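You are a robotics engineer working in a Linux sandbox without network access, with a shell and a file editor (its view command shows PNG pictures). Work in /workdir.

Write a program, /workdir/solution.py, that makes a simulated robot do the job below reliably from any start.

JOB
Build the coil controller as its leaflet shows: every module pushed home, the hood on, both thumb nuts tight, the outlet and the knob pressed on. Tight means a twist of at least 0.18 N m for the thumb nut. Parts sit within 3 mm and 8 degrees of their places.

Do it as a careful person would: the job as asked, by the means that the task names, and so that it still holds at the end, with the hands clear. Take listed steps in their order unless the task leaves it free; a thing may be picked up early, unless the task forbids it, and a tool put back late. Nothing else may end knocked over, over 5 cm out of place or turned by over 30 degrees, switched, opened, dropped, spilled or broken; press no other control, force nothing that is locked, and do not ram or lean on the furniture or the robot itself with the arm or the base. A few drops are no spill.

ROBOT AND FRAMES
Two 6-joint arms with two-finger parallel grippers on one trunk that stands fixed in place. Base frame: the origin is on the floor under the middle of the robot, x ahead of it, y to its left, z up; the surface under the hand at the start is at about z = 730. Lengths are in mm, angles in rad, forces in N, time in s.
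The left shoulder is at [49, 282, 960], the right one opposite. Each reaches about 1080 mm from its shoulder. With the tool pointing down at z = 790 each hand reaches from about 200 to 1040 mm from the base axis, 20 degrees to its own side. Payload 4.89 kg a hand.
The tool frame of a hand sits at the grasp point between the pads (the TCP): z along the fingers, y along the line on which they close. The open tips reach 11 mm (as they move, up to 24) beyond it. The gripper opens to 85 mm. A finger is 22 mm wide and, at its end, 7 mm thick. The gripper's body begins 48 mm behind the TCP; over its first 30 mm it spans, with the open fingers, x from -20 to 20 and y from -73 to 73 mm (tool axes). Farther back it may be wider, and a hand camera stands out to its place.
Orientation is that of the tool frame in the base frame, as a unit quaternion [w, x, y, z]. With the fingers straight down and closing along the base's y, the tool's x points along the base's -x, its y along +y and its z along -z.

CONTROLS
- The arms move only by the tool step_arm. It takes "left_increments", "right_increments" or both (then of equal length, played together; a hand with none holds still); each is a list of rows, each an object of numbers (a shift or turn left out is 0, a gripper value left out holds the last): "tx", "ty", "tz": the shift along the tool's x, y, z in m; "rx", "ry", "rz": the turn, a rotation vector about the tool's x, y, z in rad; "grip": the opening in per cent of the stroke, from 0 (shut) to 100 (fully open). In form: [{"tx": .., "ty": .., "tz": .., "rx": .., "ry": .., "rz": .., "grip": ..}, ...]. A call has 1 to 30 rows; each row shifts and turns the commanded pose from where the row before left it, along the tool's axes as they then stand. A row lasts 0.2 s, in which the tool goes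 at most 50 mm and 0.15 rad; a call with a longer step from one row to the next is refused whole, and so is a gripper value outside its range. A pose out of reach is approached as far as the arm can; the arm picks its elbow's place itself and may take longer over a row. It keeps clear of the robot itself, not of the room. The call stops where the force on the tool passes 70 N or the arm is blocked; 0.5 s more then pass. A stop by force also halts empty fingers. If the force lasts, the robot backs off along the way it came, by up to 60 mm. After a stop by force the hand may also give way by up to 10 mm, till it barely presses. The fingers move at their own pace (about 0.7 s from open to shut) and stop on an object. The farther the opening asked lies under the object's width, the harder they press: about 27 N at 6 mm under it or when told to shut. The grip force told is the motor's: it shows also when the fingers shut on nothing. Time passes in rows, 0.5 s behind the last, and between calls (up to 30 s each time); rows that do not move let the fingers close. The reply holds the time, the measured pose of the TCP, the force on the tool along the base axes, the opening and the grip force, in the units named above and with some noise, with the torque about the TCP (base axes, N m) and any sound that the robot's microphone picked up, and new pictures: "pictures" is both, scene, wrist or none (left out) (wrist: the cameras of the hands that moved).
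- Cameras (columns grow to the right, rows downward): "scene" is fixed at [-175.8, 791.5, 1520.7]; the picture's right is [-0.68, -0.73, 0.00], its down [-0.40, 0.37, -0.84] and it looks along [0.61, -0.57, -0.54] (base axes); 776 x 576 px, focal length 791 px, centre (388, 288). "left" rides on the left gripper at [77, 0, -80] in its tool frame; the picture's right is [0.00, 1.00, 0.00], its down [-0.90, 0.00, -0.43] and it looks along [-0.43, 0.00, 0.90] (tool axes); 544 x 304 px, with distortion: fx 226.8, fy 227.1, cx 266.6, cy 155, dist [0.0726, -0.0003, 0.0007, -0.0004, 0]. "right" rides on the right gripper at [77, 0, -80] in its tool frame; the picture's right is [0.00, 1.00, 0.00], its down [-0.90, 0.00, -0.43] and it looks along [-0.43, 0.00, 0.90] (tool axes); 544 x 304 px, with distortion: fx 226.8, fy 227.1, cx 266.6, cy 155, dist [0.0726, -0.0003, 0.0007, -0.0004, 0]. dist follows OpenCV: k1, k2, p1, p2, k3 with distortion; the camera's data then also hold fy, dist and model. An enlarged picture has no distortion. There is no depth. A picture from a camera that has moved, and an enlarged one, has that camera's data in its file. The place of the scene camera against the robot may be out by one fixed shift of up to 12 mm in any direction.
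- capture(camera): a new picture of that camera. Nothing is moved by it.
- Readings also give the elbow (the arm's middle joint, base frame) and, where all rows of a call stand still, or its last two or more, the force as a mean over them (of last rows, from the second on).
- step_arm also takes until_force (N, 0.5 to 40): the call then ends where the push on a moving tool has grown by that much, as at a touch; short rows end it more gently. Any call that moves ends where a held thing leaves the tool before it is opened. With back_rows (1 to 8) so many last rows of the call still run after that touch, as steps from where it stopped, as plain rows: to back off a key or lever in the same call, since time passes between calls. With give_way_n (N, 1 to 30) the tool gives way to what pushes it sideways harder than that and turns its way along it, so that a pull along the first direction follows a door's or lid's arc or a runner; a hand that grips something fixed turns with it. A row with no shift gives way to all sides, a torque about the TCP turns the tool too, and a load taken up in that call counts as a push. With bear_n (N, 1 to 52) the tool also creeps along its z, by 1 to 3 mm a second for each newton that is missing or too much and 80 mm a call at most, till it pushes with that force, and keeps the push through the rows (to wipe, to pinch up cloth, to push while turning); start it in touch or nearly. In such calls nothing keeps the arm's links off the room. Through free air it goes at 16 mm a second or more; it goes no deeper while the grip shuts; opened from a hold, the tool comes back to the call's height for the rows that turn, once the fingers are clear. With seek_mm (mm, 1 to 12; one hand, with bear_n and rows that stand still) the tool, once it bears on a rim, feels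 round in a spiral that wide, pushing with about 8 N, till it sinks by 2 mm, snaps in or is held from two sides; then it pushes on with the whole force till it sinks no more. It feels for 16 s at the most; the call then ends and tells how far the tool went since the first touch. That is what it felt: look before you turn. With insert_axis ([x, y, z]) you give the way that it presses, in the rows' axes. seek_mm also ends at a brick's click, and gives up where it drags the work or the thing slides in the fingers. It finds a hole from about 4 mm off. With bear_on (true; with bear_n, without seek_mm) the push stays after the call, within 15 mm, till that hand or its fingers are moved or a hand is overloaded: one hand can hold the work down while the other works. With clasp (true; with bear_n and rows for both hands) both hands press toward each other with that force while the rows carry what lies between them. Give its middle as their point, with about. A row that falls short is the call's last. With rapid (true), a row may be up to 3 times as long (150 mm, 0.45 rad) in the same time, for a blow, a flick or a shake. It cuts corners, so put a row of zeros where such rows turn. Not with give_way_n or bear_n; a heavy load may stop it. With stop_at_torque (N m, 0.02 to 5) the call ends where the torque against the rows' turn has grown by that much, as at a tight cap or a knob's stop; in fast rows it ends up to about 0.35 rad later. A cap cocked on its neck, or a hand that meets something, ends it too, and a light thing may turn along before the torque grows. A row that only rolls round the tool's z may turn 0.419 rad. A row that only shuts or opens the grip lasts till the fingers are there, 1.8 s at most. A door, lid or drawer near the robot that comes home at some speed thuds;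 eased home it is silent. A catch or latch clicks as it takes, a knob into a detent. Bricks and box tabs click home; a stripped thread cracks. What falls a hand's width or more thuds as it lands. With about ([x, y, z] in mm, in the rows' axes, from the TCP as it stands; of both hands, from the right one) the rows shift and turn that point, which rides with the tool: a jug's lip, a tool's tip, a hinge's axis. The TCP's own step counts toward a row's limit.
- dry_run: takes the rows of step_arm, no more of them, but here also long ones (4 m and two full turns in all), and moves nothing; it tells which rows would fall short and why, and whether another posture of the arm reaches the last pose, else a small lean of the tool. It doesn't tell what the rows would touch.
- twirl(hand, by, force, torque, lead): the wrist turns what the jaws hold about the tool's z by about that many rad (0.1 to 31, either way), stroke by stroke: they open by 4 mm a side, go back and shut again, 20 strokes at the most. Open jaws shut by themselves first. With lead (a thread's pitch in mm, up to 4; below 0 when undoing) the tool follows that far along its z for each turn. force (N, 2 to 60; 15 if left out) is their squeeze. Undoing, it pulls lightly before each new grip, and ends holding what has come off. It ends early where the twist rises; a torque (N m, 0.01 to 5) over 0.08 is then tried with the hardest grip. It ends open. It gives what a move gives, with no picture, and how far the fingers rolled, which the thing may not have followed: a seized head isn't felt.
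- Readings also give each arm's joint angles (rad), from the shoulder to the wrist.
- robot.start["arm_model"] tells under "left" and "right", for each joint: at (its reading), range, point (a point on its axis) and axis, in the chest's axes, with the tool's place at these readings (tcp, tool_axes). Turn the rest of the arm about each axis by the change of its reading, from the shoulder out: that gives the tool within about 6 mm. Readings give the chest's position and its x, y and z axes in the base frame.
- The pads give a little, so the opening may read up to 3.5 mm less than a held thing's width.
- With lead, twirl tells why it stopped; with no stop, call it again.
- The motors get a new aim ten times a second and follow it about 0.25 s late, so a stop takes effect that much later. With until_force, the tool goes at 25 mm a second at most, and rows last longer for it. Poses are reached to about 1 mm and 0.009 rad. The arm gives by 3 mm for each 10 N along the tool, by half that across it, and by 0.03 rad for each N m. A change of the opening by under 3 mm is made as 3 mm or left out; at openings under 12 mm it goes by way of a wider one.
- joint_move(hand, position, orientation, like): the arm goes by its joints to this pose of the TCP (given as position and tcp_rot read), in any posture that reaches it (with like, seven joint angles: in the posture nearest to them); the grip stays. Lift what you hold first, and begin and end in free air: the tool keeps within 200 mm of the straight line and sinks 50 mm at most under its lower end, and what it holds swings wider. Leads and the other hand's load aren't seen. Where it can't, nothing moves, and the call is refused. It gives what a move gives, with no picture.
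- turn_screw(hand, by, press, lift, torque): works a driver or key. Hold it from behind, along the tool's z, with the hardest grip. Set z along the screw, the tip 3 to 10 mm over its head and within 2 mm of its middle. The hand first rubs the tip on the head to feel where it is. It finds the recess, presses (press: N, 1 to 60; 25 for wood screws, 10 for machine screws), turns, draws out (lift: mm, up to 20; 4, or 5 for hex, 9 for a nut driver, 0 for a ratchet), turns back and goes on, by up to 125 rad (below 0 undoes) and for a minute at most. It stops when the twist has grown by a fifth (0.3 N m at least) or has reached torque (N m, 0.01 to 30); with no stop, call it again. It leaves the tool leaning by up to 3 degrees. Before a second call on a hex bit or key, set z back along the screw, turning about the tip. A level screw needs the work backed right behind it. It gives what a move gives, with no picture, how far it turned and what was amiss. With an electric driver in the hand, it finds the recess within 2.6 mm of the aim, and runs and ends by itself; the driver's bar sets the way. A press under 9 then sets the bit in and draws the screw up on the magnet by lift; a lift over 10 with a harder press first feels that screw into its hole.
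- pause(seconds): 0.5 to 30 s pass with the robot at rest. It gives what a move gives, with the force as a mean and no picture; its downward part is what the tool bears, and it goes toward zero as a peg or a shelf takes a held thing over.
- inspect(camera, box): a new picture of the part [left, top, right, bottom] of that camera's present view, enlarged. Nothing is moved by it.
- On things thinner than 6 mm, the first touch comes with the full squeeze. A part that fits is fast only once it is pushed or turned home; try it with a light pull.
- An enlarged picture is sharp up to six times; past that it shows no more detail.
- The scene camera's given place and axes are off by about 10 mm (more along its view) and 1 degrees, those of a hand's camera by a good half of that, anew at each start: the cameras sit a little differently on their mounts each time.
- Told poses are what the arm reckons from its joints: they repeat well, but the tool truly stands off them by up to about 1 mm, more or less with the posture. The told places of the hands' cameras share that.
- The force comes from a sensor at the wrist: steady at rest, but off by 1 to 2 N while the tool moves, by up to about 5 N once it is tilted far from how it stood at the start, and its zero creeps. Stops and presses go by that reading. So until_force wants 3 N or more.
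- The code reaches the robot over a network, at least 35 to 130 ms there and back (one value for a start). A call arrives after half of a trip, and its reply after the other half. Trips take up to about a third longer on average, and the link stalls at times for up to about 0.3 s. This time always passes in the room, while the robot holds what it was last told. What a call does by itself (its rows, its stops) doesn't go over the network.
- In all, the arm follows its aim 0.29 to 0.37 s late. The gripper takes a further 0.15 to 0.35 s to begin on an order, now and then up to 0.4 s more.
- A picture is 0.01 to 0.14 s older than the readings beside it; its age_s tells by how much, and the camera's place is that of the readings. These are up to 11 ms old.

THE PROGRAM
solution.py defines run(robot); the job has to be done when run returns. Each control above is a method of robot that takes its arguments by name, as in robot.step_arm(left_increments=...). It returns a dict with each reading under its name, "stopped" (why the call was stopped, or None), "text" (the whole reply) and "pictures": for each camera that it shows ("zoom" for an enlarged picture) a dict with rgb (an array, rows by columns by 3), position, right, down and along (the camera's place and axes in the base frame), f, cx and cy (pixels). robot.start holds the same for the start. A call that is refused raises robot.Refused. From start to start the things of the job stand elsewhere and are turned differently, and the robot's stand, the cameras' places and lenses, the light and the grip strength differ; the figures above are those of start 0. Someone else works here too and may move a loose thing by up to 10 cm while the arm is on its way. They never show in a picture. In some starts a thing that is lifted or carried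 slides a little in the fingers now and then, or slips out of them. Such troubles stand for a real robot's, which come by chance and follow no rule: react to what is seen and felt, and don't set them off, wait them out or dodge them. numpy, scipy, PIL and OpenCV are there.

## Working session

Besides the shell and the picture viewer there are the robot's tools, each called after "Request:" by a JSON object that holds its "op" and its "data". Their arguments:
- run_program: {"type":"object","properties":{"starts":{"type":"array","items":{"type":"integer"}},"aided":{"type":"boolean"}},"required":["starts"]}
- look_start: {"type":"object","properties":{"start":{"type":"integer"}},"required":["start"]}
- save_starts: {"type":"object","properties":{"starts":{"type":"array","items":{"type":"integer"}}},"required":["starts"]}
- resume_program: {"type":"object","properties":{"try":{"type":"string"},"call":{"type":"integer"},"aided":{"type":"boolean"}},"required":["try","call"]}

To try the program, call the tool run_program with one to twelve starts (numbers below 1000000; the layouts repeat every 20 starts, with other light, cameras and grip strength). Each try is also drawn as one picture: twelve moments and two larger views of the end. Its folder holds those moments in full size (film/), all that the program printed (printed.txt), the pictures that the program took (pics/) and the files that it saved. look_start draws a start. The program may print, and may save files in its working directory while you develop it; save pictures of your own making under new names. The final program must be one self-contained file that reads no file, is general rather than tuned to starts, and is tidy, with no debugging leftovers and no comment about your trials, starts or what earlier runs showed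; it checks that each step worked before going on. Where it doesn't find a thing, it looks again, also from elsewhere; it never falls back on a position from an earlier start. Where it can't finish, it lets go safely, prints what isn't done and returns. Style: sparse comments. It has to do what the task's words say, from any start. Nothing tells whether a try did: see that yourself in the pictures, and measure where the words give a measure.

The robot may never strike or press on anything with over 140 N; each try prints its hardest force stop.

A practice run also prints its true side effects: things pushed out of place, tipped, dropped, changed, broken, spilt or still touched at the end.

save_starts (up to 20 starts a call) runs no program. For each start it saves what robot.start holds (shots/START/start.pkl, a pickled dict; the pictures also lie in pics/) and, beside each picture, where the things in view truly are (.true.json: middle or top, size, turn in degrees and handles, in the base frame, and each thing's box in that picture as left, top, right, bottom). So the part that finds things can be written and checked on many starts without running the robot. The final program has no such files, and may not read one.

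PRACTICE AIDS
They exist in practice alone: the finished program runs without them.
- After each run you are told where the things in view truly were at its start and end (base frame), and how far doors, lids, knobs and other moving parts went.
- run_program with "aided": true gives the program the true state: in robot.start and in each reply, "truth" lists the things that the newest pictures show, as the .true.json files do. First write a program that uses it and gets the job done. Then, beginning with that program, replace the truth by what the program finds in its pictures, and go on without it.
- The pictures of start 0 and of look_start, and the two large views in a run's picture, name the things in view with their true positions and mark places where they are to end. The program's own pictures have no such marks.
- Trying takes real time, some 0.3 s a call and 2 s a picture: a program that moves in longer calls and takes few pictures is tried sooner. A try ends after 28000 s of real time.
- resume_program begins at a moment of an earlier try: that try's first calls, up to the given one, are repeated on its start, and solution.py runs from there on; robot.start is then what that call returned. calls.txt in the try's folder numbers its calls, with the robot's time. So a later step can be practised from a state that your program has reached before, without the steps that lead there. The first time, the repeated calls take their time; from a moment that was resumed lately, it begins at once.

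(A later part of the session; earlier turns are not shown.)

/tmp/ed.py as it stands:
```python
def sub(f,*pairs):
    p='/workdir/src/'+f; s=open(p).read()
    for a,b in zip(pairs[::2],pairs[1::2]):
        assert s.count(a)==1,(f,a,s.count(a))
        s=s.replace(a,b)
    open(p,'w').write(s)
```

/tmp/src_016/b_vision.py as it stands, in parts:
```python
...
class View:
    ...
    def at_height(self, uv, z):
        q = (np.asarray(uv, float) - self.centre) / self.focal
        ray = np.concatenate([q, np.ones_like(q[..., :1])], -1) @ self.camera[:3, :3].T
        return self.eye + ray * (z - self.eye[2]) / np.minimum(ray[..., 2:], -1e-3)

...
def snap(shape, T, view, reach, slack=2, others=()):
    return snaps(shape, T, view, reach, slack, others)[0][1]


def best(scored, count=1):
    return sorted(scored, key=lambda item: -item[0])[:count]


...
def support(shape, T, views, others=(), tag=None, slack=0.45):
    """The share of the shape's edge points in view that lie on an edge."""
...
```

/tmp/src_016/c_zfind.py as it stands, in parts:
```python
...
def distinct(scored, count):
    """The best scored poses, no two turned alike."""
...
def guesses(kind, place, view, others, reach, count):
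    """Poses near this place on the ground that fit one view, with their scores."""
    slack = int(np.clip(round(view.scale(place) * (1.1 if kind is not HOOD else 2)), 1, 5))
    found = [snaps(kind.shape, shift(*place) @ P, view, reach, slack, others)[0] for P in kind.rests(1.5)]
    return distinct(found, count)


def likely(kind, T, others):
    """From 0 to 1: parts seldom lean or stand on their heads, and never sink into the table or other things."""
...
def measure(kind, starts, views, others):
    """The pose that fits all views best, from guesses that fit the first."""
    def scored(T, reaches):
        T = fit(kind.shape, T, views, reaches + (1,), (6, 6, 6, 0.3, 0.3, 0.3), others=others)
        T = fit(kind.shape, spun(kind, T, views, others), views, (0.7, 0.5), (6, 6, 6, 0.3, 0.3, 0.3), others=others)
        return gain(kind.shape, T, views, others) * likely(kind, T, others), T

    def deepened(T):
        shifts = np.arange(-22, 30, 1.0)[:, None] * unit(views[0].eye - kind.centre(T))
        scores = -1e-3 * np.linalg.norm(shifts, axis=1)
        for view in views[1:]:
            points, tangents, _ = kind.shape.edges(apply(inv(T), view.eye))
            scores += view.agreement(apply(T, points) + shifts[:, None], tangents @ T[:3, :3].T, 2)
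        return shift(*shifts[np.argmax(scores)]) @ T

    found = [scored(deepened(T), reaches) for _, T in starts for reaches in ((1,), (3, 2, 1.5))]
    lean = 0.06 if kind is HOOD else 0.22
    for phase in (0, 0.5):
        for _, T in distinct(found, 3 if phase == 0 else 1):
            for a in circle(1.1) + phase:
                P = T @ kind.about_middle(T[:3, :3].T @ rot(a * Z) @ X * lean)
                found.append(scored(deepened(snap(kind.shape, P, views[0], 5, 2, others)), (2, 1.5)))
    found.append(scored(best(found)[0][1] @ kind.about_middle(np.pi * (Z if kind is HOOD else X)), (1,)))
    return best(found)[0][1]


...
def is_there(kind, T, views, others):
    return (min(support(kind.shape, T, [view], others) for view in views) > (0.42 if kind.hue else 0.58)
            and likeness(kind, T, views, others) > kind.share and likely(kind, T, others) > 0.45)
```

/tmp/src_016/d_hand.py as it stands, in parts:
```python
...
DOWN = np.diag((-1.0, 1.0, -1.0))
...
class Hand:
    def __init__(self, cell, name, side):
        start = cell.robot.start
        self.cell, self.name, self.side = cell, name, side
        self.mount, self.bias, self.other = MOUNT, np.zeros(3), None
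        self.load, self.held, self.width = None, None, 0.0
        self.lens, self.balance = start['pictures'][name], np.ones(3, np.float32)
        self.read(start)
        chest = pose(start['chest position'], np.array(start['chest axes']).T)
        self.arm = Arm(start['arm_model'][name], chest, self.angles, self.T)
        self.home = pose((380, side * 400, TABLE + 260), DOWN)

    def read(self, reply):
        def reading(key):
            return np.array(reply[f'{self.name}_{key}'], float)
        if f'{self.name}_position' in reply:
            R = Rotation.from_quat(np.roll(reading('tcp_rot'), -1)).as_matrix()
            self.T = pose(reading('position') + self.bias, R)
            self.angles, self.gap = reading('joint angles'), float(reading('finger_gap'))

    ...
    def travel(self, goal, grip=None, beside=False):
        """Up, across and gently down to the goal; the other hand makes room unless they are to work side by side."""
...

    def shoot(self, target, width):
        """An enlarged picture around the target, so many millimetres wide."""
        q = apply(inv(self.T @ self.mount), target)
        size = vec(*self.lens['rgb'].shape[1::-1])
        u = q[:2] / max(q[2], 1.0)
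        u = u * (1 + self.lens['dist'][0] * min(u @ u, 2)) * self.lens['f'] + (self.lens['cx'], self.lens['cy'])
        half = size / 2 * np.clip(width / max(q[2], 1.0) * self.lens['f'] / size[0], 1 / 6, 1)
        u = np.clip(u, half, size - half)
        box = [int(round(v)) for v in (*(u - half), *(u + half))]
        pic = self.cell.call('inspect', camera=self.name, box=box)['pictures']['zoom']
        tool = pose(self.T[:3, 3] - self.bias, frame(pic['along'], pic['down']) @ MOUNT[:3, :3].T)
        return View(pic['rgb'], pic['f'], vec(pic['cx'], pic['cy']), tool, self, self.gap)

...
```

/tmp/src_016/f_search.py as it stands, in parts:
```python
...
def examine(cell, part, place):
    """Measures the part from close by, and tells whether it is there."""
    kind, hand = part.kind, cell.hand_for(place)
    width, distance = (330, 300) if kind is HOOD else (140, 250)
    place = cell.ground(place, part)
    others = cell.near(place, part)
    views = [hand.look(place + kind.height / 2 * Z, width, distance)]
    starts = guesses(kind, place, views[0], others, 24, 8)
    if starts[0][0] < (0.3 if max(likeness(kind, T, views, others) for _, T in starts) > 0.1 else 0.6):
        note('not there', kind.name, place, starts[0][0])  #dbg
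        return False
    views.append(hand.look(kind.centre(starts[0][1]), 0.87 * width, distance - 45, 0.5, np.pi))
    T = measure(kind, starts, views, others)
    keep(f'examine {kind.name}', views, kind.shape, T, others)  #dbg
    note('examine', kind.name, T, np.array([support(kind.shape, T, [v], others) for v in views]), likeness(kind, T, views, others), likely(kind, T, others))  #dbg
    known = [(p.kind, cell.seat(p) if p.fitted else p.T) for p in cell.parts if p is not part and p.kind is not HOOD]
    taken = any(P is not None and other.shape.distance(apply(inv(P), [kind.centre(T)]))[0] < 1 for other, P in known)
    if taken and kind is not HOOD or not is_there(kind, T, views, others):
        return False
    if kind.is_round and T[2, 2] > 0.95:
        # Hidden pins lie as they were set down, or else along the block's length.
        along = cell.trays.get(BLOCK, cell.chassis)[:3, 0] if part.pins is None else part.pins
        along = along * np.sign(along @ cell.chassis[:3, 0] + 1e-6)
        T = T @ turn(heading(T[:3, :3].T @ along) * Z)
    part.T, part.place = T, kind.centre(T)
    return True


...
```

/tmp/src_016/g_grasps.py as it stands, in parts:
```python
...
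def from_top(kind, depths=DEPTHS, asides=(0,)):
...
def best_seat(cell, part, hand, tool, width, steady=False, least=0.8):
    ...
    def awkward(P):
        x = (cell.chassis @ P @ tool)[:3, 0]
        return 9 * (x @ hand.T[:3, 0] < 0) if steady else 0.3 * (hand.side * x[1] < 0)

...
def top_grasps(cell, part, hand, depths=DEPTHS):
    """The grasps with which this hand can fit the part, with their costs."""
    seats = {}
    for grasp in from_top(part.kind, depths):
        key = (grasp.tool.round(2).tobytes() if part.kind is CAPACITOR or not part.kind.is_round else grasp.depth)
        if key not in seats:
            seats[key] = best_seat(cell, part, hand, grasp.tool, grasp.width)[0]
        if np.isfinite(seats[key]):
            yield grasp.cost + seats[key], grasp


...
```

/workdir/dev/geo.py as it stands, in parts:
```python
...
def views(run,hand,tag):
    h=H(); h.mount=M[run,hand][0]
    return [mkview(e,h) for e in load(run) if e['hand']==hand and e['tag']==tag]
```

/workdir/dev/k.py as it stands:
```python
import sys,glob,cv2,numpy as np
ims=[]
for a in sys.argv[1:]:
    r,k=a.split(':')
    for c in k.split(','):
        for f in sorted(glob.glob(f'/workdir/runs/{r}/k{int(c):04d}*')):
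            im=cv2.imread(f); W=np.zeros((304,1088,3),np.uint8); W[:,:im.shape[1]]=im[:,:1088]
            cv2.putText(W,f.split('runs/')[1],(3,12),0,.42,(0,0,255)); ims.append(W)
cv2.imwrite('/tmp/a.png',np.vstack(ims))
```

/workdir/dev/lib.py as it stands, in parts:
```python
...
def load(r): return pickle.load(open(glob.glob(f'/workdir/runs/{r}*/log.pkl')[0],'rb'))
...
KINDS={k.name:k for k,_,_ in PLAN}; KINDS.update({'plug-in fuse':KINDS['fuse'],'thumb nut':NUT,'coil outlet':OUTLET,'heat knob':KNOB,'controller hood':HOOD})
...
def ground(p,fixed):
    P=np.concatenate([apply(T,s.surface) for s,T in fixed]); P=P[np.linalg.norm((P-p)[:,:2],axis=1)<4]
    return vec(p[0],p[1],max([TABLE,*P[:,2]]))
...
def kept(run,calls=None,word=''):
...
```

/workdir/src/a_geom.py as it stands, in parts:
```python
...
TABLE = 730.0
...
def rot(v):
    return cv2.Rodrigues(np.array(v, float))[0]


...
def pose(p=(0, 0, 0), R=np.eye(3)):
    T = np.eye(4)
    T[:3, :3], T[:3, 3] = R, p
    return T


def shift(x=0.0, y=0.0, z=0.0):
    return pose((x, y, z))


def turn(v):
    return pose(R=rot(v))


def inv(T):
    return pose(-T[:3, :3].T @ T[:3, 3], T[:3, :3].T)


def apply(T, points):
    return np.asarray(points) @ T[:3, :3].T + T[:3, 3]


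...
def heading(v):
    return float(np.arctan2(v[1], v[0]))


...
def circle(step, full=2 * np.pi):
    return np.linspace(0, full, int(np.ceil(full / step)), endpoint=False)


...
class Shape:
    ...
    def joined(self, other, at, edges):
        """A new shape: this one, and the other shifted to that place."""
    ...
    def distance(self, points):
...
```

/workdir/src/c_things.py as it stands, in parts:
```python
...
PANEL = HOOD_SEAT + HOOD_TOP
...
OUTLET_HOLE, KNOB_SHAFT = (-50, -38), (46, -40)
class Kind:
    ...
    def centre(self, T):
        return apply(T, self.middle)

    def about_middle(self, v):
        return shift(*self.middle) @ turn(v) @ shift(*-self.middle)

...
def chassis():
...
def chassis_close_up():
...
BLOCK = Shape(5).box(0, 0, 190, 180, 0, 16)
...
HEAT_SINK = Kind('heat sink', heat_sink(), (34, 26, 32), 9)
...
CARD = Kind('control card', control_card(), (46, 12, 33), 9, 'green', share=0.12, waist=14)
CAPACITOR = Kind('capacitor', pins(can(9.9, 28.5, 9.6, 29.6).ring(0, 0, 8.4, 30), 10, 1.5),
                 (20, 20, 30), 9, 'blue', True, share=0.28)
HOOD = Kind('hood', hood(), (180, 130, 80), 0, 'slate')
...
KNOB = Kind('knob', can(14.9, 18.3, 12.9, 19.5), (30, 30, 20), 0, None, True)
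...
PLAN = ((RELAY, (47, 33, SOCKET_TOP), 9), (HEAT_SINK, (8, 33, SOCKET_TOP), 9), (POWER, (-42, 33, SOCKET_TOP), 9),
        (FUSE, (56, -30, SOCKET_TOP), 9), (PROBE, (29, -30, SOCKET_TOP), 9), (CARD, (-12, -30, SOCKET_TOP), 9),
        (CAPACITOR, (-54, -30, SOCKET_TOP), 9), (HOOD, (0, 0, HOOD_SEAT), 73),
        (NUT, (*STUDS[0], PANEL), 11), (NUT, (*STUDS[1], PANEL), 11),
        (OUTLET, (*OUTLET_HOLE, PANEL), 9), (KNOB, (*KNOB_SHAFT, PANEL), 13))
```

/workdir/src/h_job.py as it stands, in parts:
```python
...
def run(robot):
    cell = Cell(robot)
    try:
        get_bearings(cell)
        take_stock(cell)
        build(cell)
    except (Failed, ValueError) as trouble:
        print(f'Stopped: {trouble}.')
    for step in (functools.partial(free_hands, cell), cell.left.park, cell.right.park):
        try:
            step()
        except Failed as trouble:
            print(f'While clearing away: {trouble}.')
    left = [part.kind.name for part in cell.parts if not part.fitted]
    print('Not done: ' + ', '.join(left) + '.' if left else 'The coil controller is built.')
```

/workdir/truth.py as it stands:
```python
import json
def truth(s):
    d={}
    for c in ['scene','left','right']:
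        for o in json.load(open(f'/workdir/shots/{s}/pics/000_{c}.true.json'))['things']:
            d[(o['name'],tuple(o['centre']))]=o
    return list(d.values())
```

View /tmp/a.png

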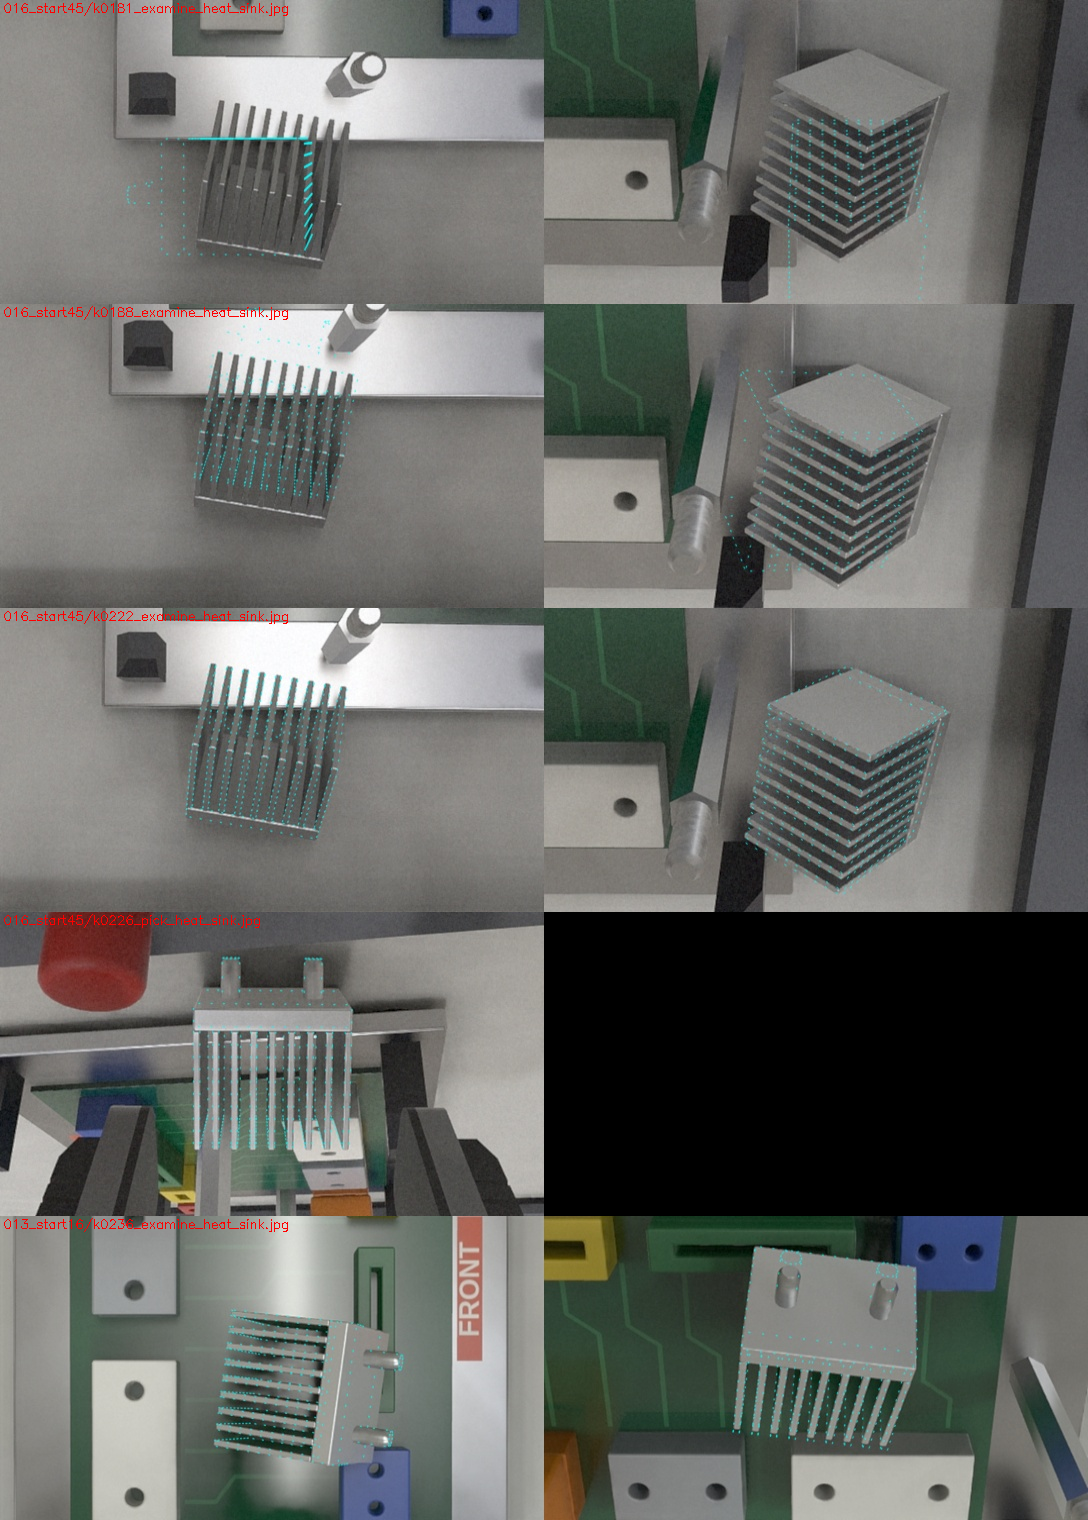

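```bash
cd /workdir && python3 - <<'E'
exec(open('/tmp/ed.py').read())
sub('c_zfind.py','''    found = [scored(deepened(T), reaches) for _, T in starts for reaches in ((1,), (3, 2, 1.5))]
    lean = 0.06 if kind is HOOD else 0.22
    for phase in (0, 0.5):
        for _, T in distinct(found, 3 if phase == 0 else 1):
            for a in circle(1.1) + phase:
                P = T @ kind.about_middle(T[:3, :3].T @ rot(a * Z) @ X * lean)
                found.append(scored(deepened(snap(kind.shape, P, views[0], 5, 2, others)), (2, 1.5)))
''','''    def tilt(count, lean, directions):
        for _, T in distinct(found, count):
            level = heading(T[:3, np.argmin(np.abs(T[2, :3]))])
            for a in level + np.arange(directions) * 2 * np.pi / directions:
                P = T @ kind.about_middle(T[:3, :3].T @ rot(a * Z) @ X * lean * (0.27 if kind is HOOD else 1))
                found.append(scored(deepened(snap(kind.shape, P, views[0], 3 + 9 * lean, 2, others)), (2, 1.5)))

    found = [scored(deepened(T), reaches) for _, T in starts for reaches in ((1,), (3, 2, 1.5))]
    tilt(3, 0.22, 6)
    tilt(1, 0.22, 8)
    if 0.4 < support(kind.shape, best(found)[0][1], views, others) < 0.72:
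        # It may be propped up against something.
        for count, lean in ((3, 0.85), (3, 0.55), (2, 0.22), (1, 0.11)):
            tilt(count, lean, 8 if kind.is_round else 4)
''')
E
cat > /tmp/ex.py <<'E'
import sys; sys.path.insert(0,'/workdir/dev')
from lib import *
import os,re
from multiprocessing import Pool
def chassis_of(t):
    m=re.findall(r'calibrated \w+ \[\s*([-\d.]+)\s+([-\d.]+)\s+([-\d.]+)',t)[-1]
    return pose((float(m[0]),float(m[1]),730),rot(-np.pi/2*Z))
def one(a):
    run,n=a
    (n,tag,T,V),=kept(run,[n],'examine'); kind=KINDS[tag[8:]]
    t=open(f'/workdir/runs/{run}/log.txt').read()
    C=chassis_of(t); asm=chassis_close_up()
    done=[int(x) for x in re.findall(r'\[(\d+) t\d+\] FITTED',t) if int(x)<n]
    for k,seat,_ in PLAN[:len(done)]: asm=asm.joined(k.shape,seat,k is HOOD)
    fixed=[(asm,C),(BLOCK,shift(10,245,0)@C)]
    p=V[0].at_height(V[0].size/2,kind.centre(T)[2]); p=ground(p,fixed)
    others=[(asm,C)] if asm.distance(apply(inv(C),p[None]))[0]<70 else []
    st=guesses(kind,p,V[0],others,24,8); t0=time.time()
    P=measure(kind,st,V,others); t0=time.time()-t0
    s=lambda T:np.array([support(kind.shape,T,[v],others) for v in V]).round(2)
    return f'{run} {n} {kind.name[:8]} old {kind.centre(T).round()} {T[2,:3].round(1)} {s(T)} {is_there(kind,T,V,others)} | new {kind.centre(P).round()} {P[2,:3].round(1)} {s(P)} lk {likely(kind,P,others):.2f} {is_there(kind,P,V,others)} {t0:.1f}s'
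jobs=[]
for d in sorted(glob.glob('/workdir/runs/01[3-6]*')):
    run=os.path.basename(d); t=open(d+'/log.txt').read()
    for n,name,a,b in re.findall(r'\[(\d+) t\d+\] examine ([a-z ]+) \[[^\]]*\] \[\s*([\d.]+)\s+([\d.]+)\s*\]',t):
        if name.strip()!='hood' and 0.4<(float(a)+float(b))/2<0.74 and (sys.argv[1] in name or sys.argv[1]=='other' and 'heat' not in name): jobs.append((run,int(n)))
print(len(jobs))
with Pool(2) as pool:
    for l in pool.imap(one,jobs): print(l,flush=True)
E
OMP_NUM_THREADS=1 timeout 570 python3 /tmp/ex.py heat > /tmp/ex.out 2>&1; sed 's/  */ /g' /tmp/ex.out | cut -c1-190 | grep -E "True|start45|Error|line|^[0-9]*$"; echo; grep -c False /tmp/ex.out; sed 's/.*| new//' /tmp/ex.out | grep False | grep -oE "\] \[[0-9. ]+\] lk [0-9.]+" | tr -s ' ' | tr '\n' ';'
```

```text
64
013_start16 236 heat sin old [648. 107. 759.] [-0. 0.9 -0.3] [0.69 0.66] True | new [647. 107. 760.] [-0. 0.9 -0.5] [0.84 0.88] lk 0.82 True 3.2s
015_start58 97 heat sin old [618. 267. 762.] [-0. -0. 1.] [0.56 0.83] False | new [617. 267. 763.] [-0. -0. 1.] [0.66 0.82] lk 0.99 True 1.9s
016_start43 359 heat sin old [815. 188. 746.] [-1. -0.1 0.1] [0.43 0.19] False | new [811. 191. 747.] [-1. 0. 0.] [0.69 0.81] lk 1.00 True 1.8s
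016_start45 181 heat sin old [741. 135. 771.] [-1. -0. 0.1] [0.37 0.38] False | new [733. 135. 751.] [0. 0.6 0.8] [0.65 0.86] lk 0.77 True 5.8s
016_start45 188 heat sin old [732. 128. 753.] [-0. 1. -0.3] [0.61 0.33] False | new [733. 131. 752.] [-0. 0.8 0.6] [0.64 0.74] lk 0.77 True 6.0s
016_start45 192 heat sin old [717. 128. 746.] [-1. -0.1 0. ] [0.29 0.12] False | new [685. 88. 739.] [ 0.1 0. -1. ] [0.44 0.24] lk 0.01 False 2.9s
016_start45 196 heat sin old [714. 81. 786.] [-1. -0.1 0.1] [0.39 0.16] False | new [714. 84. 775.] [-1. -0. -0.1] [0.29 0.37] lk 0.97 False 2.9s
016_start45 200 heat sin old [672. 81. 771.] [-1. 0.1 0.1] [0.33 0.19] False | new [686. 83. 740.] [-0. -0.1 -1. ] [0.31 0.32] lk 0.02 False 2.8s
016_start45 207 heat sin old [733. 134. 750.] [ 0. 1. -0.3] [0.62 0.4 ] False | new [733. 131. 751.] [-0. 0.8 0.6] [0.63 0.75] lk 0.77 True 5.9s
016_start45 213 heat sin old [670. -23. 749.] [-1. -0.1 0.1] [0.52 0.21] False | new [671. -25. 759.] [-1. -0.1 0. ] [0.33 0.43] lk 0.39 False 4.9s
016_start45 222 heat sin old [733. 135. 751.] [-0. -0.6 0.8] [0.72 0.62] True | new [733. 131. 751.] [-0. 0.8 0.6] [0.65 0.75] lk 0.77 True 5.9s

62
] [0.36 0.3 ] lk 0.18;] [0.33 0.35] lk 0.83;] [0.27 0.37] lk 0.00;] [0.43 0.35] lk 0.60;] [0.49 0.26] lk 0.61;] [0.46 0.34] lk 0.82;] [0.57 0.82] lk 0.99;] [0.26 0.36] lk 0.96;] [0.35 0.27] lk 0.02;] [0.36 0.26] lk 0.96;] [0.37 0.3 ] lk 0.02;] [0.34 0.34] lk 0.00;] [0.45 0.3 ] lk 0.96;] [0.42 0.3 ] lk 0.96;] [0.25 0.4 ] lk 0.01;] [0.48 0.39] lk 0.94;] [0.41 0.28] lk 0.99;] [0.47 0.28] lk 0.96;] [0.63 0.8 ] lk 0.00;] [0.44 0.33] lk 0.96;] [0.36 0.48] lk 0.01;] [0.32 0.42] lk 0.97;] [0.4 0.37] lk 0.82;] [0.4 0.3] lk 0.97;] [0.41 0.37] lk 0.83;] [0.32 0.32] lk 0.76;] [0.44 0.33] lk 0.56;] [0.45 0.27] lk 0.83;] [0.4 0.49] lk 0.60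;] [0.36 0.29] lk 0.96;] [0.38 0.28] lk 0.24;] [0.33 0.34] lk 0.32;] [0.48 0.39] lk 0.52;] [0.37 0.34] lk 0.28;] [0.33 0.39] lk 0.00;] [0.4 0.34] lk 0.97;] [0.39 0.34] lk 0.79;] [0.23 0.46] lk 0.79;] [0.41 0.24] lk 0.40;] [0.14 0.12] lk 0.00;] [0.4 0.29] lk 0.00;] [0.63 0.16] lk 0.01;] [0.29 0.31] lk 0.96;] [0.46 0.26] lk 0.94;] [0.41 0.31] lk 0.98;] [0.37 0.33] lk 0.95;] [0.42 0.37] lk 0.89;] [0.34 0.38] lk 0.01;] [0.38 0.34] lk 0.96;] [0.31 0.39] lk 0.01;] [0.3 0.32] lk 0.97;] [0.47 0.27] lk 0.84;] [0.36 0.36] lk 0.01;] [0.44 0.24] lk 0.01;] [0.29 0.37] lk 0.97;] [0.31 0.32] lk 0.02;] [0.33 0.43] lk 0.39;
```

```bash
cd /workdir && python3 - <<'E'
exec(open('/tmp/ed.py').read())
sub('c_zfind.py','''    def tilt(count, lean, directions):
        for _, T in distinct(found, count):
            level = heading(T[:3, np.argmin(np.abs(T[2, :3]))])
            for a in level + np.arange(directions) * 2 * np.pi / directions:
                P = T @ kind.about_middle(T[:3, :3].T @ rot(a * Z) @ X * lean * (0.27 if kind is HOOD else 1))
                found.append(scored(deepened(snap(kind.shape, P, views[0], 3 + 9 * lean, 2, others)), (2, 1.5)))
''','''    def tilt(count, lean, directions):
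        for _, T in distinct(found, count):
            level = heading(T[:3, np.argmin(np.abs(T[2, :3]))])
            for a in level + np.arange(directions) * 2 * np.pi / directions:
                P = T @ kind.about_middle(T[:3, :3].T @ rot(a * Z) @ X * lean * (0.27 if kind is HOOD else 1))
                found.append(scored(deepened(snap(kind.shape, P, views[0], 4 + 5 * lean, 2, others)), (2, 1.5)))
''','''((3, 0.85), (3, 0.55), (2, 0.22), (1, 0.11))''','''((3, 0.85), (3, 0.55), (2, 0.22), (2, np.pi / 2), (3, 0.22), (2, 0.11))''')
E
sed -i 's/^print(len(jobs))/jobs=[j for j in jobs if len(sys.argv)<3 or re.search(sys.argv[2],f"{j[0]}:{j[1]}")]; print(len(jobs))/' /tmp/ex.py
OMP_NUM_THREADS=1 timeout 570 python3 /tmp/ex.py heat "start45:(181|188|207|222)|start58|start16:236" | sed 's/  */ /g' | cut -c1-190; python3 dev/k.py 015_start58:97,160
```

```text
9
013_start16 236 heat sin old [648. 107. 759.] [-0. 0.9 -0.3] [0.69 0.66] True | new [647. 107. 760.] [-0. 0.9 -0.5] [0.84 0.88] lk 0.82 True 3.1s
015_start58 97 heat sin old [618. 267. 762.] [-0. -0. 1.] [0.56 0.83] False | new [617. 267. 763.] [-0. -0. 1.] [0.66 0.82] lk 0.99 True 1.9s
015_start58 101 heat sin old [695. 353. 744.] [-1. -0.1 -0. ] [0.36 0.07] False | new [690. 357. 757.] [-1. 0.1 -0. ] [0.36 0.26] lk 0.96 False 1.9s
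015_start58 105 heat sin old [541. 196. 747.] [-1. -0. 0.] [0.4 0.14] False | new [549. 193. 738.] [-0.9 0. -0.4] [0.37 0.3 ] lk 0.02 False 1.8s
015_start58 109 heat sin old [693. 193. 747.] [-1. -0. 0.] [0.38 0.04] False | new [692. 191. 729.] [ 0. 0.1 -1. ] [0.34 0.34] lk 0.00 False 1.9s
016_start45 181 heat sin old [741. 135. 771.] [-1. -0. 0.1] [0.37 0.38] False | new [733. 135. 751.] [0. 0.6 0.8] [0.66 0.86] lk 0.77 True 7.3s
016_start45 188 heat sin old [732. 128. 753.] [-0. 1. -0.3] [0.61 0.33] False | new [733. 135. 751.] [-0. -0.6 0.8] [0.69 0.85] lk 0.77 True 7.2s
016_start45 207 heat sin old [733. 134. 750.] [ 0. 1. -0.3] [0.62 0.4 ] False | new [733. 135. 751.] [-0. -0.6 0.8] [0.69 0.86] lk 0.77 True 6.2s
016_start45 222 heat sin old [733. 135. 751.] [-0. -0.6 0.8] [0.72 0.62] True | new [733. 135. 751.] [-0. -0.6 0.8] [0.71 0.86] lk 0.77 True 6.4s
```

View /tmp/a.png

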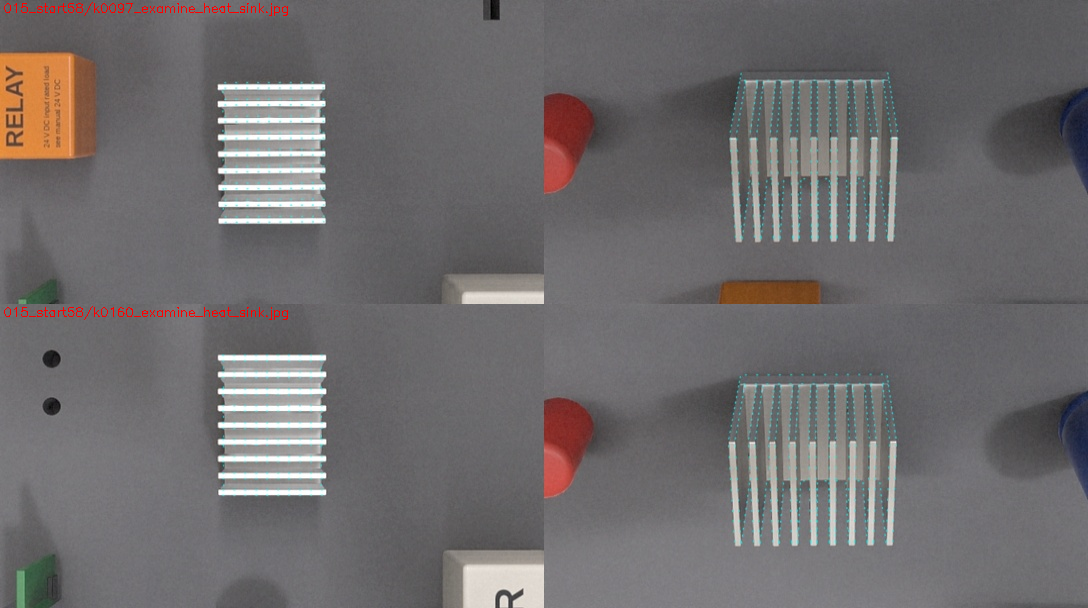

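```bash
cd /workdir && OMP_NUM_THREADS=1 timeout 570 python3 /tmp/ex.py other > /tmp/ex2.out 2>&1; sed 's/  */ /g; s/_start/_/; s/\. / /g' /tmp/ex2.out | cut -c1-170
```

```text
76
013_10 72 control old [678 426 762.] [ 0 -0 1.] [0.53 0.7 ] True | new [678 426 762.] [ 0 -0 1.] [0.53 0.7 ] lk 0.99 True 2.8s
013_10 77 capacito old [765 426 740.] [-1 0 0.] [0.73 0.7 ] True | new [765 426 740.] [-1 0 0.] [0.73 0.7 ] lk 0.99 True 3.0s
013_11 74 control old [678 325 762.] [-0 -0 1.] [0.56 0.76] True | new [678 325 762.] [-0 -0 1.] [0.56 0.77] lk 0.99 True 2.8s
013_12 73 control old [678 325 762.] [-0 -0 1.] [0.63 0.7 ] True | new [679 325 762.] [-0 -0 1.] [0.55 0.72] lk 0.99 True 2.8s
013_13 69 fuse old [671 433 737.] [-0.2 1 -0 ] [0.74 0.66] True | new [671 433 737.] [-0.8 0.6 -0 ] [0.74 0.66] lk 0.99 True 2.8s
013_13 74 control old [728 375 762.] [-0 -0 1.] [0.57 0.65] True | new [728 375 762.] [-0 -0 1.] [0.58 0.66] lk 0.99 True 2.7s
013_13 255 fuse old [671 433 737.] [ 0 1 -0.] [0.74 0.66] True | new [671 433 737.] [-1 0.1 -0 ] [0.74 0.66] lk 0.99 True 2.9s
013_13 272 fuse old [671 433 737.] [-0.4 0.9 -0 ] [0.76 0.67] True | new [671 433 737.] [-0 1 -0.] [0.76 0.67] lk 0.99 True 0.8s
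013_15 73 control old [729 275 762.] [-0 -0 1.] [0.59 0.74] True | new [729 275 762.] [-0 -0 1.] [0.62 0.76] lk 0.99 True 1.2s
013_15 323 control old [725 283 761.] [-0 0 1.] [0.63 0.73] True | new [726 283 762.] [-0 -0 1.] [0.58 0.77] lk 1.00 True 2.7s
013_16 70 fuse old [668 257 756.] [-0 0 1.] [0.72 0.71] True | new [669 257 755.] [-0 0 1.] [0.65 0.79] lk 0.99 True 0.8s
013_16 347 fuse old [628 51 747.] [ 0.1 1 -0.2] [0.61 0.49] False | new [629 21 748.] [ 0.6 0.8 -0.1] [0.59 0.52] lk 0.32 False 5.5s
013_19 64 relay old [729 264 743.] [-0 1 -0.2] [0.69 0.69] True | new [729 264 743.] [-0 1 -0.2] [0.69 0.69] lk 0.93 True 1.8s
013_19 69 fuse old [618 208 757.] [0 0 1.] [0.67 0.74] True | new [618 208 757.] [0 0 1.] [0.67 0.75] lk 0.98 True 0.6s
013_6 76 control old [729 325 762.] [-0 -0 1.] [0.57 0.73] True | new [729 325 762.] [-0 -0 1.] [0.68 0.73] lk 0.99 True 1.0s
013_6 165 relay old [562 -27 741.] [-0 -1 -0.1] [0.77 0.66] True | new [562 -27 741.] [-0 -1 -0.] [0.78 0.69] lk 0.98 True 3.1s
013_7 391 control old [579 48 742.] [-0 -0.1 -1 ] [0.51 0.34] False | new [567 36 757.] [0 1 0.] [0.46 0.25] lk 0.99 False 2.5s
014_21 162 relay old [422 48 742.] [-0 1 -0.] [0.54 0.76] True | new [422 48 742.] [-0 1 -0.] [0.54 0.76] lk 0.99 True 1.8s
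014_24 269 fuse old [629 21 745.] [-0.2 1 0 ] [0.64 0.56] False | new [629 21 745.] [-0 1 0.] [0.63 0.53] lk 0.28 False 5.6s
014_25 63 relay old [855 207 741.] [-0 1 -0.] [0.77 0.7 ] True | new [855 207 741.] [-0 1 -0.] [0.77 0.69] lk 0.99 True 0.8s
014_25 68 fuse old [717 207 758.] [ 0 -0 1.] [0.56 0.8 ] True | new [718 207 757.] [-0 0 1.] [0.63 0.79] lk 0.99 True 0.7s
014_25 72 control old [778 325 762.] [-0 -0 1.] [0.64 0.75] True | new [778 325 762.] [-0 -0 1.] [0.64 0.75] lk 0.99 True 1.1s
014_29 63 relay old [784 292 742.] [-0 1 -0.] [0.75 0.68] True | new [784 292 742.] [-0 1 -0.] [0.75 0.68] lk 0.99 True 1.9s
014_29 68 fuse old [668 257 758.] [-0 -0 1.] [0.65 0.77] True | new [668 257 757.] [ 0 -0 1.] [0.65 0.79] lk 0.99 True 0.7s
014_34 207 power mo old [554 255 756.] [0 0.1 1 ] [0.36 0.57] False | new [554 255 757.] [0 0.1 1 ] [0.36 0.57] lk 0.95 False 2.0s
014_34 211 power mo old [680 254 762.] [-0 0.1 1 ] [0.52 0.36] False | new [679 254 755.] [-0.2 0.1 1 ] [0.51 0.42] lk 0.90 False 2.1s
014_34 218 power mo old [427 66 744.] [-0 1 -0.] [0.75 0.63] True | new [427 66 744.] [-0 1 -0.] [0.76 0.63] lk 1.00 True 2.2s
014_37 70 fuse old [562 351 738.] [ 0.2 1 -0 ] [0.83 0.63] True | new [562 351 738.] [ 0 1 -0.] [0.83 0.63] lk 0.99 True 0.9s
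014_37 80 capacito old [608 213 740.] [ 1 0.1 -0 ] [0.74 0.71] True | new [608 213 740.] [ 1 0.2 -0 ] [0.65 0.76] lk 1.00 True 5.7s
014_38 67 fuse old [618 207 757.] [0 0 1.] [0.63 0.76] True | new [618 206 757.] [0 0 1.] [0.7 0.73] lk 0.99 True 0.8s
014_38 71 control old [679 325 762.] [-0 -0 1.] [0.58 0.72] True | new [678 324 762.] [-0 0 1.] [0.65 0.72] lk 1.00 True 3.0s
014_38 421 control old [679 324 762.] [-0 -0 1.] [0.58 0.69] True | new [678 324 763.] [ 0 -0 1.] [0.68 0.66] lk 0.99 True 3.0s
014_38 448 control old [592 -30 756.] [-0 0.4 -0.9] [0.7 0.65] True | new [592 -30 756.] [-0 0.4 -0.9] [0.7 0.65] lk 0.74 True 6.3s
014_38 457 control old [592 -30 759.] [ 0 0.3 -0.9] [0.61 0.41] False | new [592 -30 756.] [ 0 0.4 -0.9] [0.7 0.59] lk 0.74 True 6.2s
014_38 469 control old [592 -30 759.] [ 0 0.3 -0.9] [0.62 0.44] True | new [583 -22 757.] [-0 -0.1 -1 ] [0.39 0.29] lk 0.14 False 2.8s
014_38 668 outlet old [456 88 743.] [-0.4 0.9 -0 ] [0.64 0.68] True | new [456 88 743.] [ 0.2 1 -0 ] [0.64 0.68] lk 1.00 True 3.3s
014_38 686 outlet old [439 89 743.] [-0.2 1 -0 ] [0.66 0.68] True | new [439 89 743.] [ 0.4 0.9 -0 ] [0.66 0.69] lk 1.00 True 3.4s
015_26 63 relay old [560 170 743.] [-0 1 -0.] [0.76 0.64] True | new [559 170 742.] [-0 1 0.] [0.78 0.63] lk 0.99 True 3.9s
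015_26 722 thumb nu old [612 -94 738.] [-0 -0 -1.] [0.74 0.73] True | new [612 -94 738.] [-0 -0 -1.] [0.75 0.72] lk 0.84 True 2.6s
015_27 63 relay old [731 312 742.] [0 1 0.] [0.61 0.8 ] True | new [731 312 742.] [0 1 0.] [0.61 0.8 ] lk 0.99 True 0.9s
015_27 74 control old [678 325 762.] [-0 -0 1.] [0.62 0.7 ] True | new [678 325 762.] [-0 0 1.] [0.64 0.68] lk 1.00 True 3.0s
015_27 371 control old [673 323 761.] [-0 -0 1.] [0.61 0.71] True | new [673 323 762.] [-0 -0 1.] [0.65 0.72] lk 0.99 True 3.0s
015_27 556 outlet old [ 727 -127 734.] [-0.4 0.9 -0 ] [0.45 0.32] False | new [ 722 -114 741.] [-0.9 -0.3 -0 ] [0.42 0.43] lk 0.99 False 10.0s
015_27 562 outlet old [ 649 -126 746.] [ 0.1 1 -0 ] [0.47 0.41] False | new [ 656 -127 739.] [-0.3 1 -0 ] [0.44 0.43] lk 0.99 False 10.0s
015_28 72 control old [728 426 762.] [-0 -0 1.] [0.62 0.7 ] True | new [728 426 762.] [ 0 -0 1.] [0.6 0.74] lk 1.00 True 2.8s
015_31 75 control old [678 325 763.] [0 0 1.] [0.64 0.71] True | new [678 325 762.] [-0 0 1.] [0.59 0.74] lk 1.00 True 2.9s
015_32 73 control old [678 325 762.] [-0 -0 1.] [0.66 0.7 ] True | new [678 325 762.] [-0 0 1.] [0.65 0.69] lk 1.00 True 3.3s
015_32 253 fuse old [670 436 737.] [ 0.2 1 -0 ] [0.79 0.63] True | new [670 436 737.] [-0.6 0.8 -0 ] [0.78 0.63] lk 0.98 True 3.3s
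015_33 130 relay old [496 140 741.] [0 1 0.] [0.6 0.83] True | new [496 141 741.] [-0 1 0.] [0.73 0.8 ] lk 0.99 True 0.9s
015_35 73 control old [728 275 762.] [-0 -0 1.] [0.55 0.72] True | new [728 275 762.] [0 0 1.] [0.63 0.76] lk 0.99 True 1.2s
015_35 322 control old [726 282 762.] [-0 -0 1.] [0.6 0.8] True | new [726 282 762.] [-0 -0 1.] [0.57 0.79] lk 1.00 True 1.2s
015_36 67 fuse old [668 257 757.] [-0 0 1.] [0.72 0.65] True | new [668 257 757.] [-0 0 1.] [0.7 0.72] lk 0.99 True 0.8s
015_36 71 control old [728 376 762.] [ 0 -0 1.] [0.53 0.72] True | new [728 376 762.] [-0 -0 1.] [0.54 0.72] lk 0.99 True 2.9s
015_39 64 relay old [729 263 744.] [-0 1 -0.2] [0.7 0.7] True | new [729 263 744.] [-0 1 -0.2] [0.71 0.7 ] lk 0.93 True 2.1s
015_39 110 outlet old [ 539 -256 749.] [-0 -0 1.] [0.69 0.76] True | new [ 539 -256 749.] [-0 -0 1.] [0.69 0.76] lk 1.00 True 0.8s
015_39 327 probe mo old [578 1 739.] [-0 -0 -1.] [0.77 0.69] False | new [574 -3 762.] [-1 -0.1 -0.1] [0.42 0.52] lk 0.94 False 4.5s
015_39 450 capacito old [655 257 756.] [-0.4 0.9 0 ] [0.75 0.67] True | new [655 257 756.] [-0.4 0.9 0 ] [0.75 0.68] lk 0.98 True 2.9s
015_58 67 fuse old [618 207 758.] [-0 -0 1.] [0.69 0.76] True | new [618 207 757.] [0 0 1.] [0.7 0.78] lk 0.99 True 0.8s
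015_58 71 control old [678 325 762.] [-0 -0 1.] [0.6 0.75] True | new [678 325 762.] [-0 -0 1.] [0.62 0.75] lk 1.00 True 3.2s
016_40 68 fuse old [586 162 738.] [ 0 1 -0.] [0.77 0.7 ] True | new [586 162 738.] [ 0 1 -0.] [0.76 0.7 ] lk 0.99 True 1.5s
016_40 293 probe mo old [543 22 751.] [-0.9 0.4 -0 ] [0.51 0.46] False | new [549 23 762.] [-0.1 -1 -0.1] [0.54 0.32] lk 0.94 False 2.0s
016_42 72 control old [728 375 762.] [-0 -0 1.] [0.55 0.75] True | new [728 375 762.] [-0 -0 1.] [0.58 0.75] lk 0.99 True 3.3s
016_43 72 control old [729 375 762.] [-0 -0 1.] [0.57 0.66] True | new [728 375 762.] [0 0 1.] [0.63 0.72] lk 1.00 True 3.4s
016_45 63 relay old [856 207 742.] [-0 1 0.] [0.75 0.72] True | new [856 207 742.] [-0 1 0.] [0.75 0.72] lk 0.99 True 1.0s
016_45 68 fuse old [718 207 757.] [ 0 -0 1.] [0.63 0.73] True | new [718 207 757.] [0 0 1.] [0.62 0.75] lk 0.99 True 3.4s
016_45 72 control old [779 326 761.] [ 0 -0 1.] [0.6 0.7] True | new [778 326 763.] [-0 -0 1.] [0.63 0.71] lk 0.99 True 3.2s
016_45 96 power mo old [795 342 777.] [ 0 -0 1.] [0.61 0.24] False | new [795 345 757.] [ 0.2 -0 1 ] [0.51 0.33] lk 0.94 False 2.5s
016_45 100 power mo old [643 204 750.] [0 0.1 1 ] [0.6 0.28] False | new [644 205 748.] [-0.1 -1 0.1] [0.48 0.33] lk 0.95 False 1.7s
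016_45 105 power mo old [605 307 745.] [ 0 1 -0.1] [0.66 0.73] True | new [605 307 745.] [ 0 1 -0.1] [0.66 0.73] lk 0.96 True 2.5s
016_46 75 control old [728 325 763.] [-0 -0 1.] [0.61 0.72] True | new [728 325 763.] [-0 -0 1.] [0.61 0.72] lk 0.99 True 3.5s
016_47 75 control old [678 325 762.] [-0 -0 1.] [0.6 0.75] True | new [678 325 762.] [-0 -0 1.] [0.6 0.75] lk 0.99 True 3.5s
016_47 369 control old [673 322 762.] [ 0 -0 1.] [0.53 0.76] True | new [673 322 762.] [ 0 -0 1.] [0.55 0.78] lk 1.00 True 1.5s
016_49 68 fuse old [668 257 757.] [ 0 -0 1.] [0.64 0.8 ] True | new [668 257 757.] [ 0 -0 1.] [0.64 0.8 ] lk 0.99 True 1.0s
016_50 72 control old [678 426 763.] [ 0 -0 1.] [0.6 0.75] True | new [678 425 762.] [0 0 1.] [0.55 0.78] lk 1.00 True 3.4s
016_51 75 control old [679 325 762.] [-0 -0 1.] [0.61 0.74] True | new [678 325 762.] [-0 0 1.] [0.62 0.77] lk 1.00 True 1.4s
016_59 69 fuse old [617 207 757.] [ 0 -0 1.] [0.63 0.83] True | new [617 207 757.] [ 0 -0 1.] [0.64 0.83] lk 0.99 True 1.0s
```

```bash
cd /workdir && python3 - <<'E'
exec(open('/tmp/ed.py').read())
sub('c_zfind.py','(0.42 if kind.hue else 0.58)','(0.42 if kind.hue else 0.55)')
sub('c_things.py','(KNOB, (*KNOB_SHAFT, PANEL), 13))','(KNOB, (*KNOB_SHAFT, PANEL + 0.8), 12.2))')
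sub('g_grasps.py','''if steady else 0.3 * (hand.side * x[1] < 0)''','''if steady else 0.3 * (hand.side * x[1] < 0) + 0.2 * (P[0, 0] < 0)''',
'''    seats = {}
    for grasp in from_top(part.kind, depths):
        key = (grasp.tool.round(2).tobytes() if part.kind is CAPACITOR or not part.kind.is_round else grasp.depth)
''','''    seats, any_turn = {}, part.kind.is_round and part.kind is not CAPACITOR
    for grasp in from_top(part.kind, depths):
        key = (grasp.depth, grasp.tool[0, 0] > 0) if any_turn else grasp.tool.round(2).tobytes()
''')
sub('f_search.py','''        T = T @ turn(heading(T[:3, :3].T @ along) * Z)
''','''        T = T @ turn(heading(T[:3, :3].T @ along) * Z)
    elif kind in (HEAT_SINK, CARD) and T[:3, 0] @ cell.chassis[:3, 0] < 0:
        T = T @ turn(np.pi * Z)
''')
sub('d_hand.py','''        self.home = pose((380, side * 400, TABLE + 260), DOWN)
''','''        self.home, self.first = pose((380, side * 400, TABLE + 260), DOWN), self.T
''','''    def shoot(self''','''    def retire(self):
        self.travel(self.first)

    def shoot(self''')
sub('h_job.py','cell.left.park, cell.right.park','cell.left.retire, cell.right.retire')
E
cat dev/off.py; python3 - <<'E'
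import pickle,glob
for f in sorted(glob.glob('/workdir/shots/*/start.pkl'))[:20]:
    d=pickle.load(open(f,'rb')); print(f.split('/')[-2],d['left_position'],d['left_tcp_rot'],d['right_position'],d['right_tcp_rot'])
E
```

```text
import sys; sys.path.insert(0,'/workdir/dev')
from lib import *
import lib
def offline(run,xy):
    st=load(run)[0]; cell=Cell(types.SimpleNamespace(start=st))
    cell.chassis=up(*xy,730,-90); cell.leaflet=up(xy[0]+190,xy[1],730,-90)@LEAFLET_LEAN
    cell.trays={BLOCK:up(xy[0]+10,xy[1]+245,730,-90),MAT:up(xy[0]+18,xy[1]-270,730,-90)}
    for h in cell.hands: h.arm.room=cell.room
    return cell
0 [587.0, 243.7, 991.9] [0.0, 0.0, 1.0, 0.0] [507.6, -237.8, 1054.4] [0.0, 0.0, 1.0, 0.0]
1 [595.8, 172.0, 1016.3] [0.0, 0.0, 1.0, 0.0] [549.9, -289.7, 1002.0] [0.0, 0.0, 1.0, 0.0]
10 [580.1, 354.6, 1058.4] [0.0, 0.001, 1.0, 0.0] [589.7, -151.4, 1016.4] [0.0, 0.0, 1.0, 0.0]
11 [588.5, 227.5, 1009.1] [0.0, 0.0, 1.0, 0.0] [563.4, -220.1, 1077.7] [0.0, 0.0, 1.0, 0.0]
12 [573.6, 285.8, 1007.0] [0.0, -0.001, 1.0, 0.0] [646.5, -271.8, 1030.8] [0.0, 0.0, 1.0, 0.0]
13 [650.7, 367.8, 1071.0] [0.0, 0.0, 1.0, 0.0] [624.9, -193.4, 1000.8] [0.0, -0.001, 1.0, 0.0]
14 [518.4, 214.8, 1073.1] [0.0, 0.0, 1.0, 0.0] [604.0, -230.0, 1021.8] [0.0, 0.0, 1.0, 0.0]
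15 [580.7, 190.5, 990.1] [0.0, 0.0, 1.0, 0.0] [657.9, -261.9, 1004.4] [0.0, 0.0, 1.0, 0.0]
16 [558.8, 226.1, 1014.5] [0.0, 0.0, 1.0, 0.0] [624.4, -191.5, 1026.5] [0.0, 0.0, 1.0, 0.0]
17 [540.4, 317.1, 1018.7] [0.0, 0.0, 1.0, 0.0] [541.3, -144.7, 974.8] [0.0, 0.0, 1.0, 0.0]
18 [555.3, 239.5, 1018.5] [0.0, 0.0, 1.0, 0.0] [619.1, -191.5, 1014.9] [0.0, 0.0, 1.0, 0.0]
19 [627.4, 240.4, 990.7] [0.0, 0.0, 1.0, 0.0] [700.2, -290.4, 982.6] [0.0, -0.002, 1.0, 0.0]
2 [598.7, 356.8, 972.0] [-0.002, 0.0, 1.0, 0.002] [646.9, -172.7, 1021.8] [0.0, -0.001, 1.0, 0.0]
3 [526.1, 299.5, 1078.2] [0.0, 0.001, 1.0, 0.0] [603.5, -180.9, 1022.5] [0.0, 0.0, 1.0, 0.0]
4 [641.4, 313.2, 1071.3] [0.0, 0.0, 1.0, -0.001] [541.9, -142.4, 1000.0] [0.0, 0.0, 1.0, 0.0]
5 [522.8, 201.6, 1021.3] [0.0, 0.0, 1.0, 0.001] [665.0, -217.6, 984.3] [0.0, 0.0, 1.0, 0.0]
6 [611.6, 277.3, 1038.6] [0.001, 0.0, 1.0, 0.0] [645.5, -278.6, 1069.8] [0.0, 0.0, 1.0, 0.0]
7 [680.2, 254.9, 1050.6] [-0.001, 0.002, 1.0, 0.0] [596.2, -274.8, 1062.9] [0.0, 0.0, 1.0, 0.0]
8 [535.1, 262.2, 1072.7] [0.0, 0.0, 1.0, 0.0] [553.1, -91.6, 1041.9] [0.0, 0.0, 1.0, 0.0]
9 [597.8, 309.1, 1075.8] [0.0, -0.001, 1.0, 0.0] [679.6, -308.8, 1038.8] [0.0, 0.0, 1.0, 0.0]
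```

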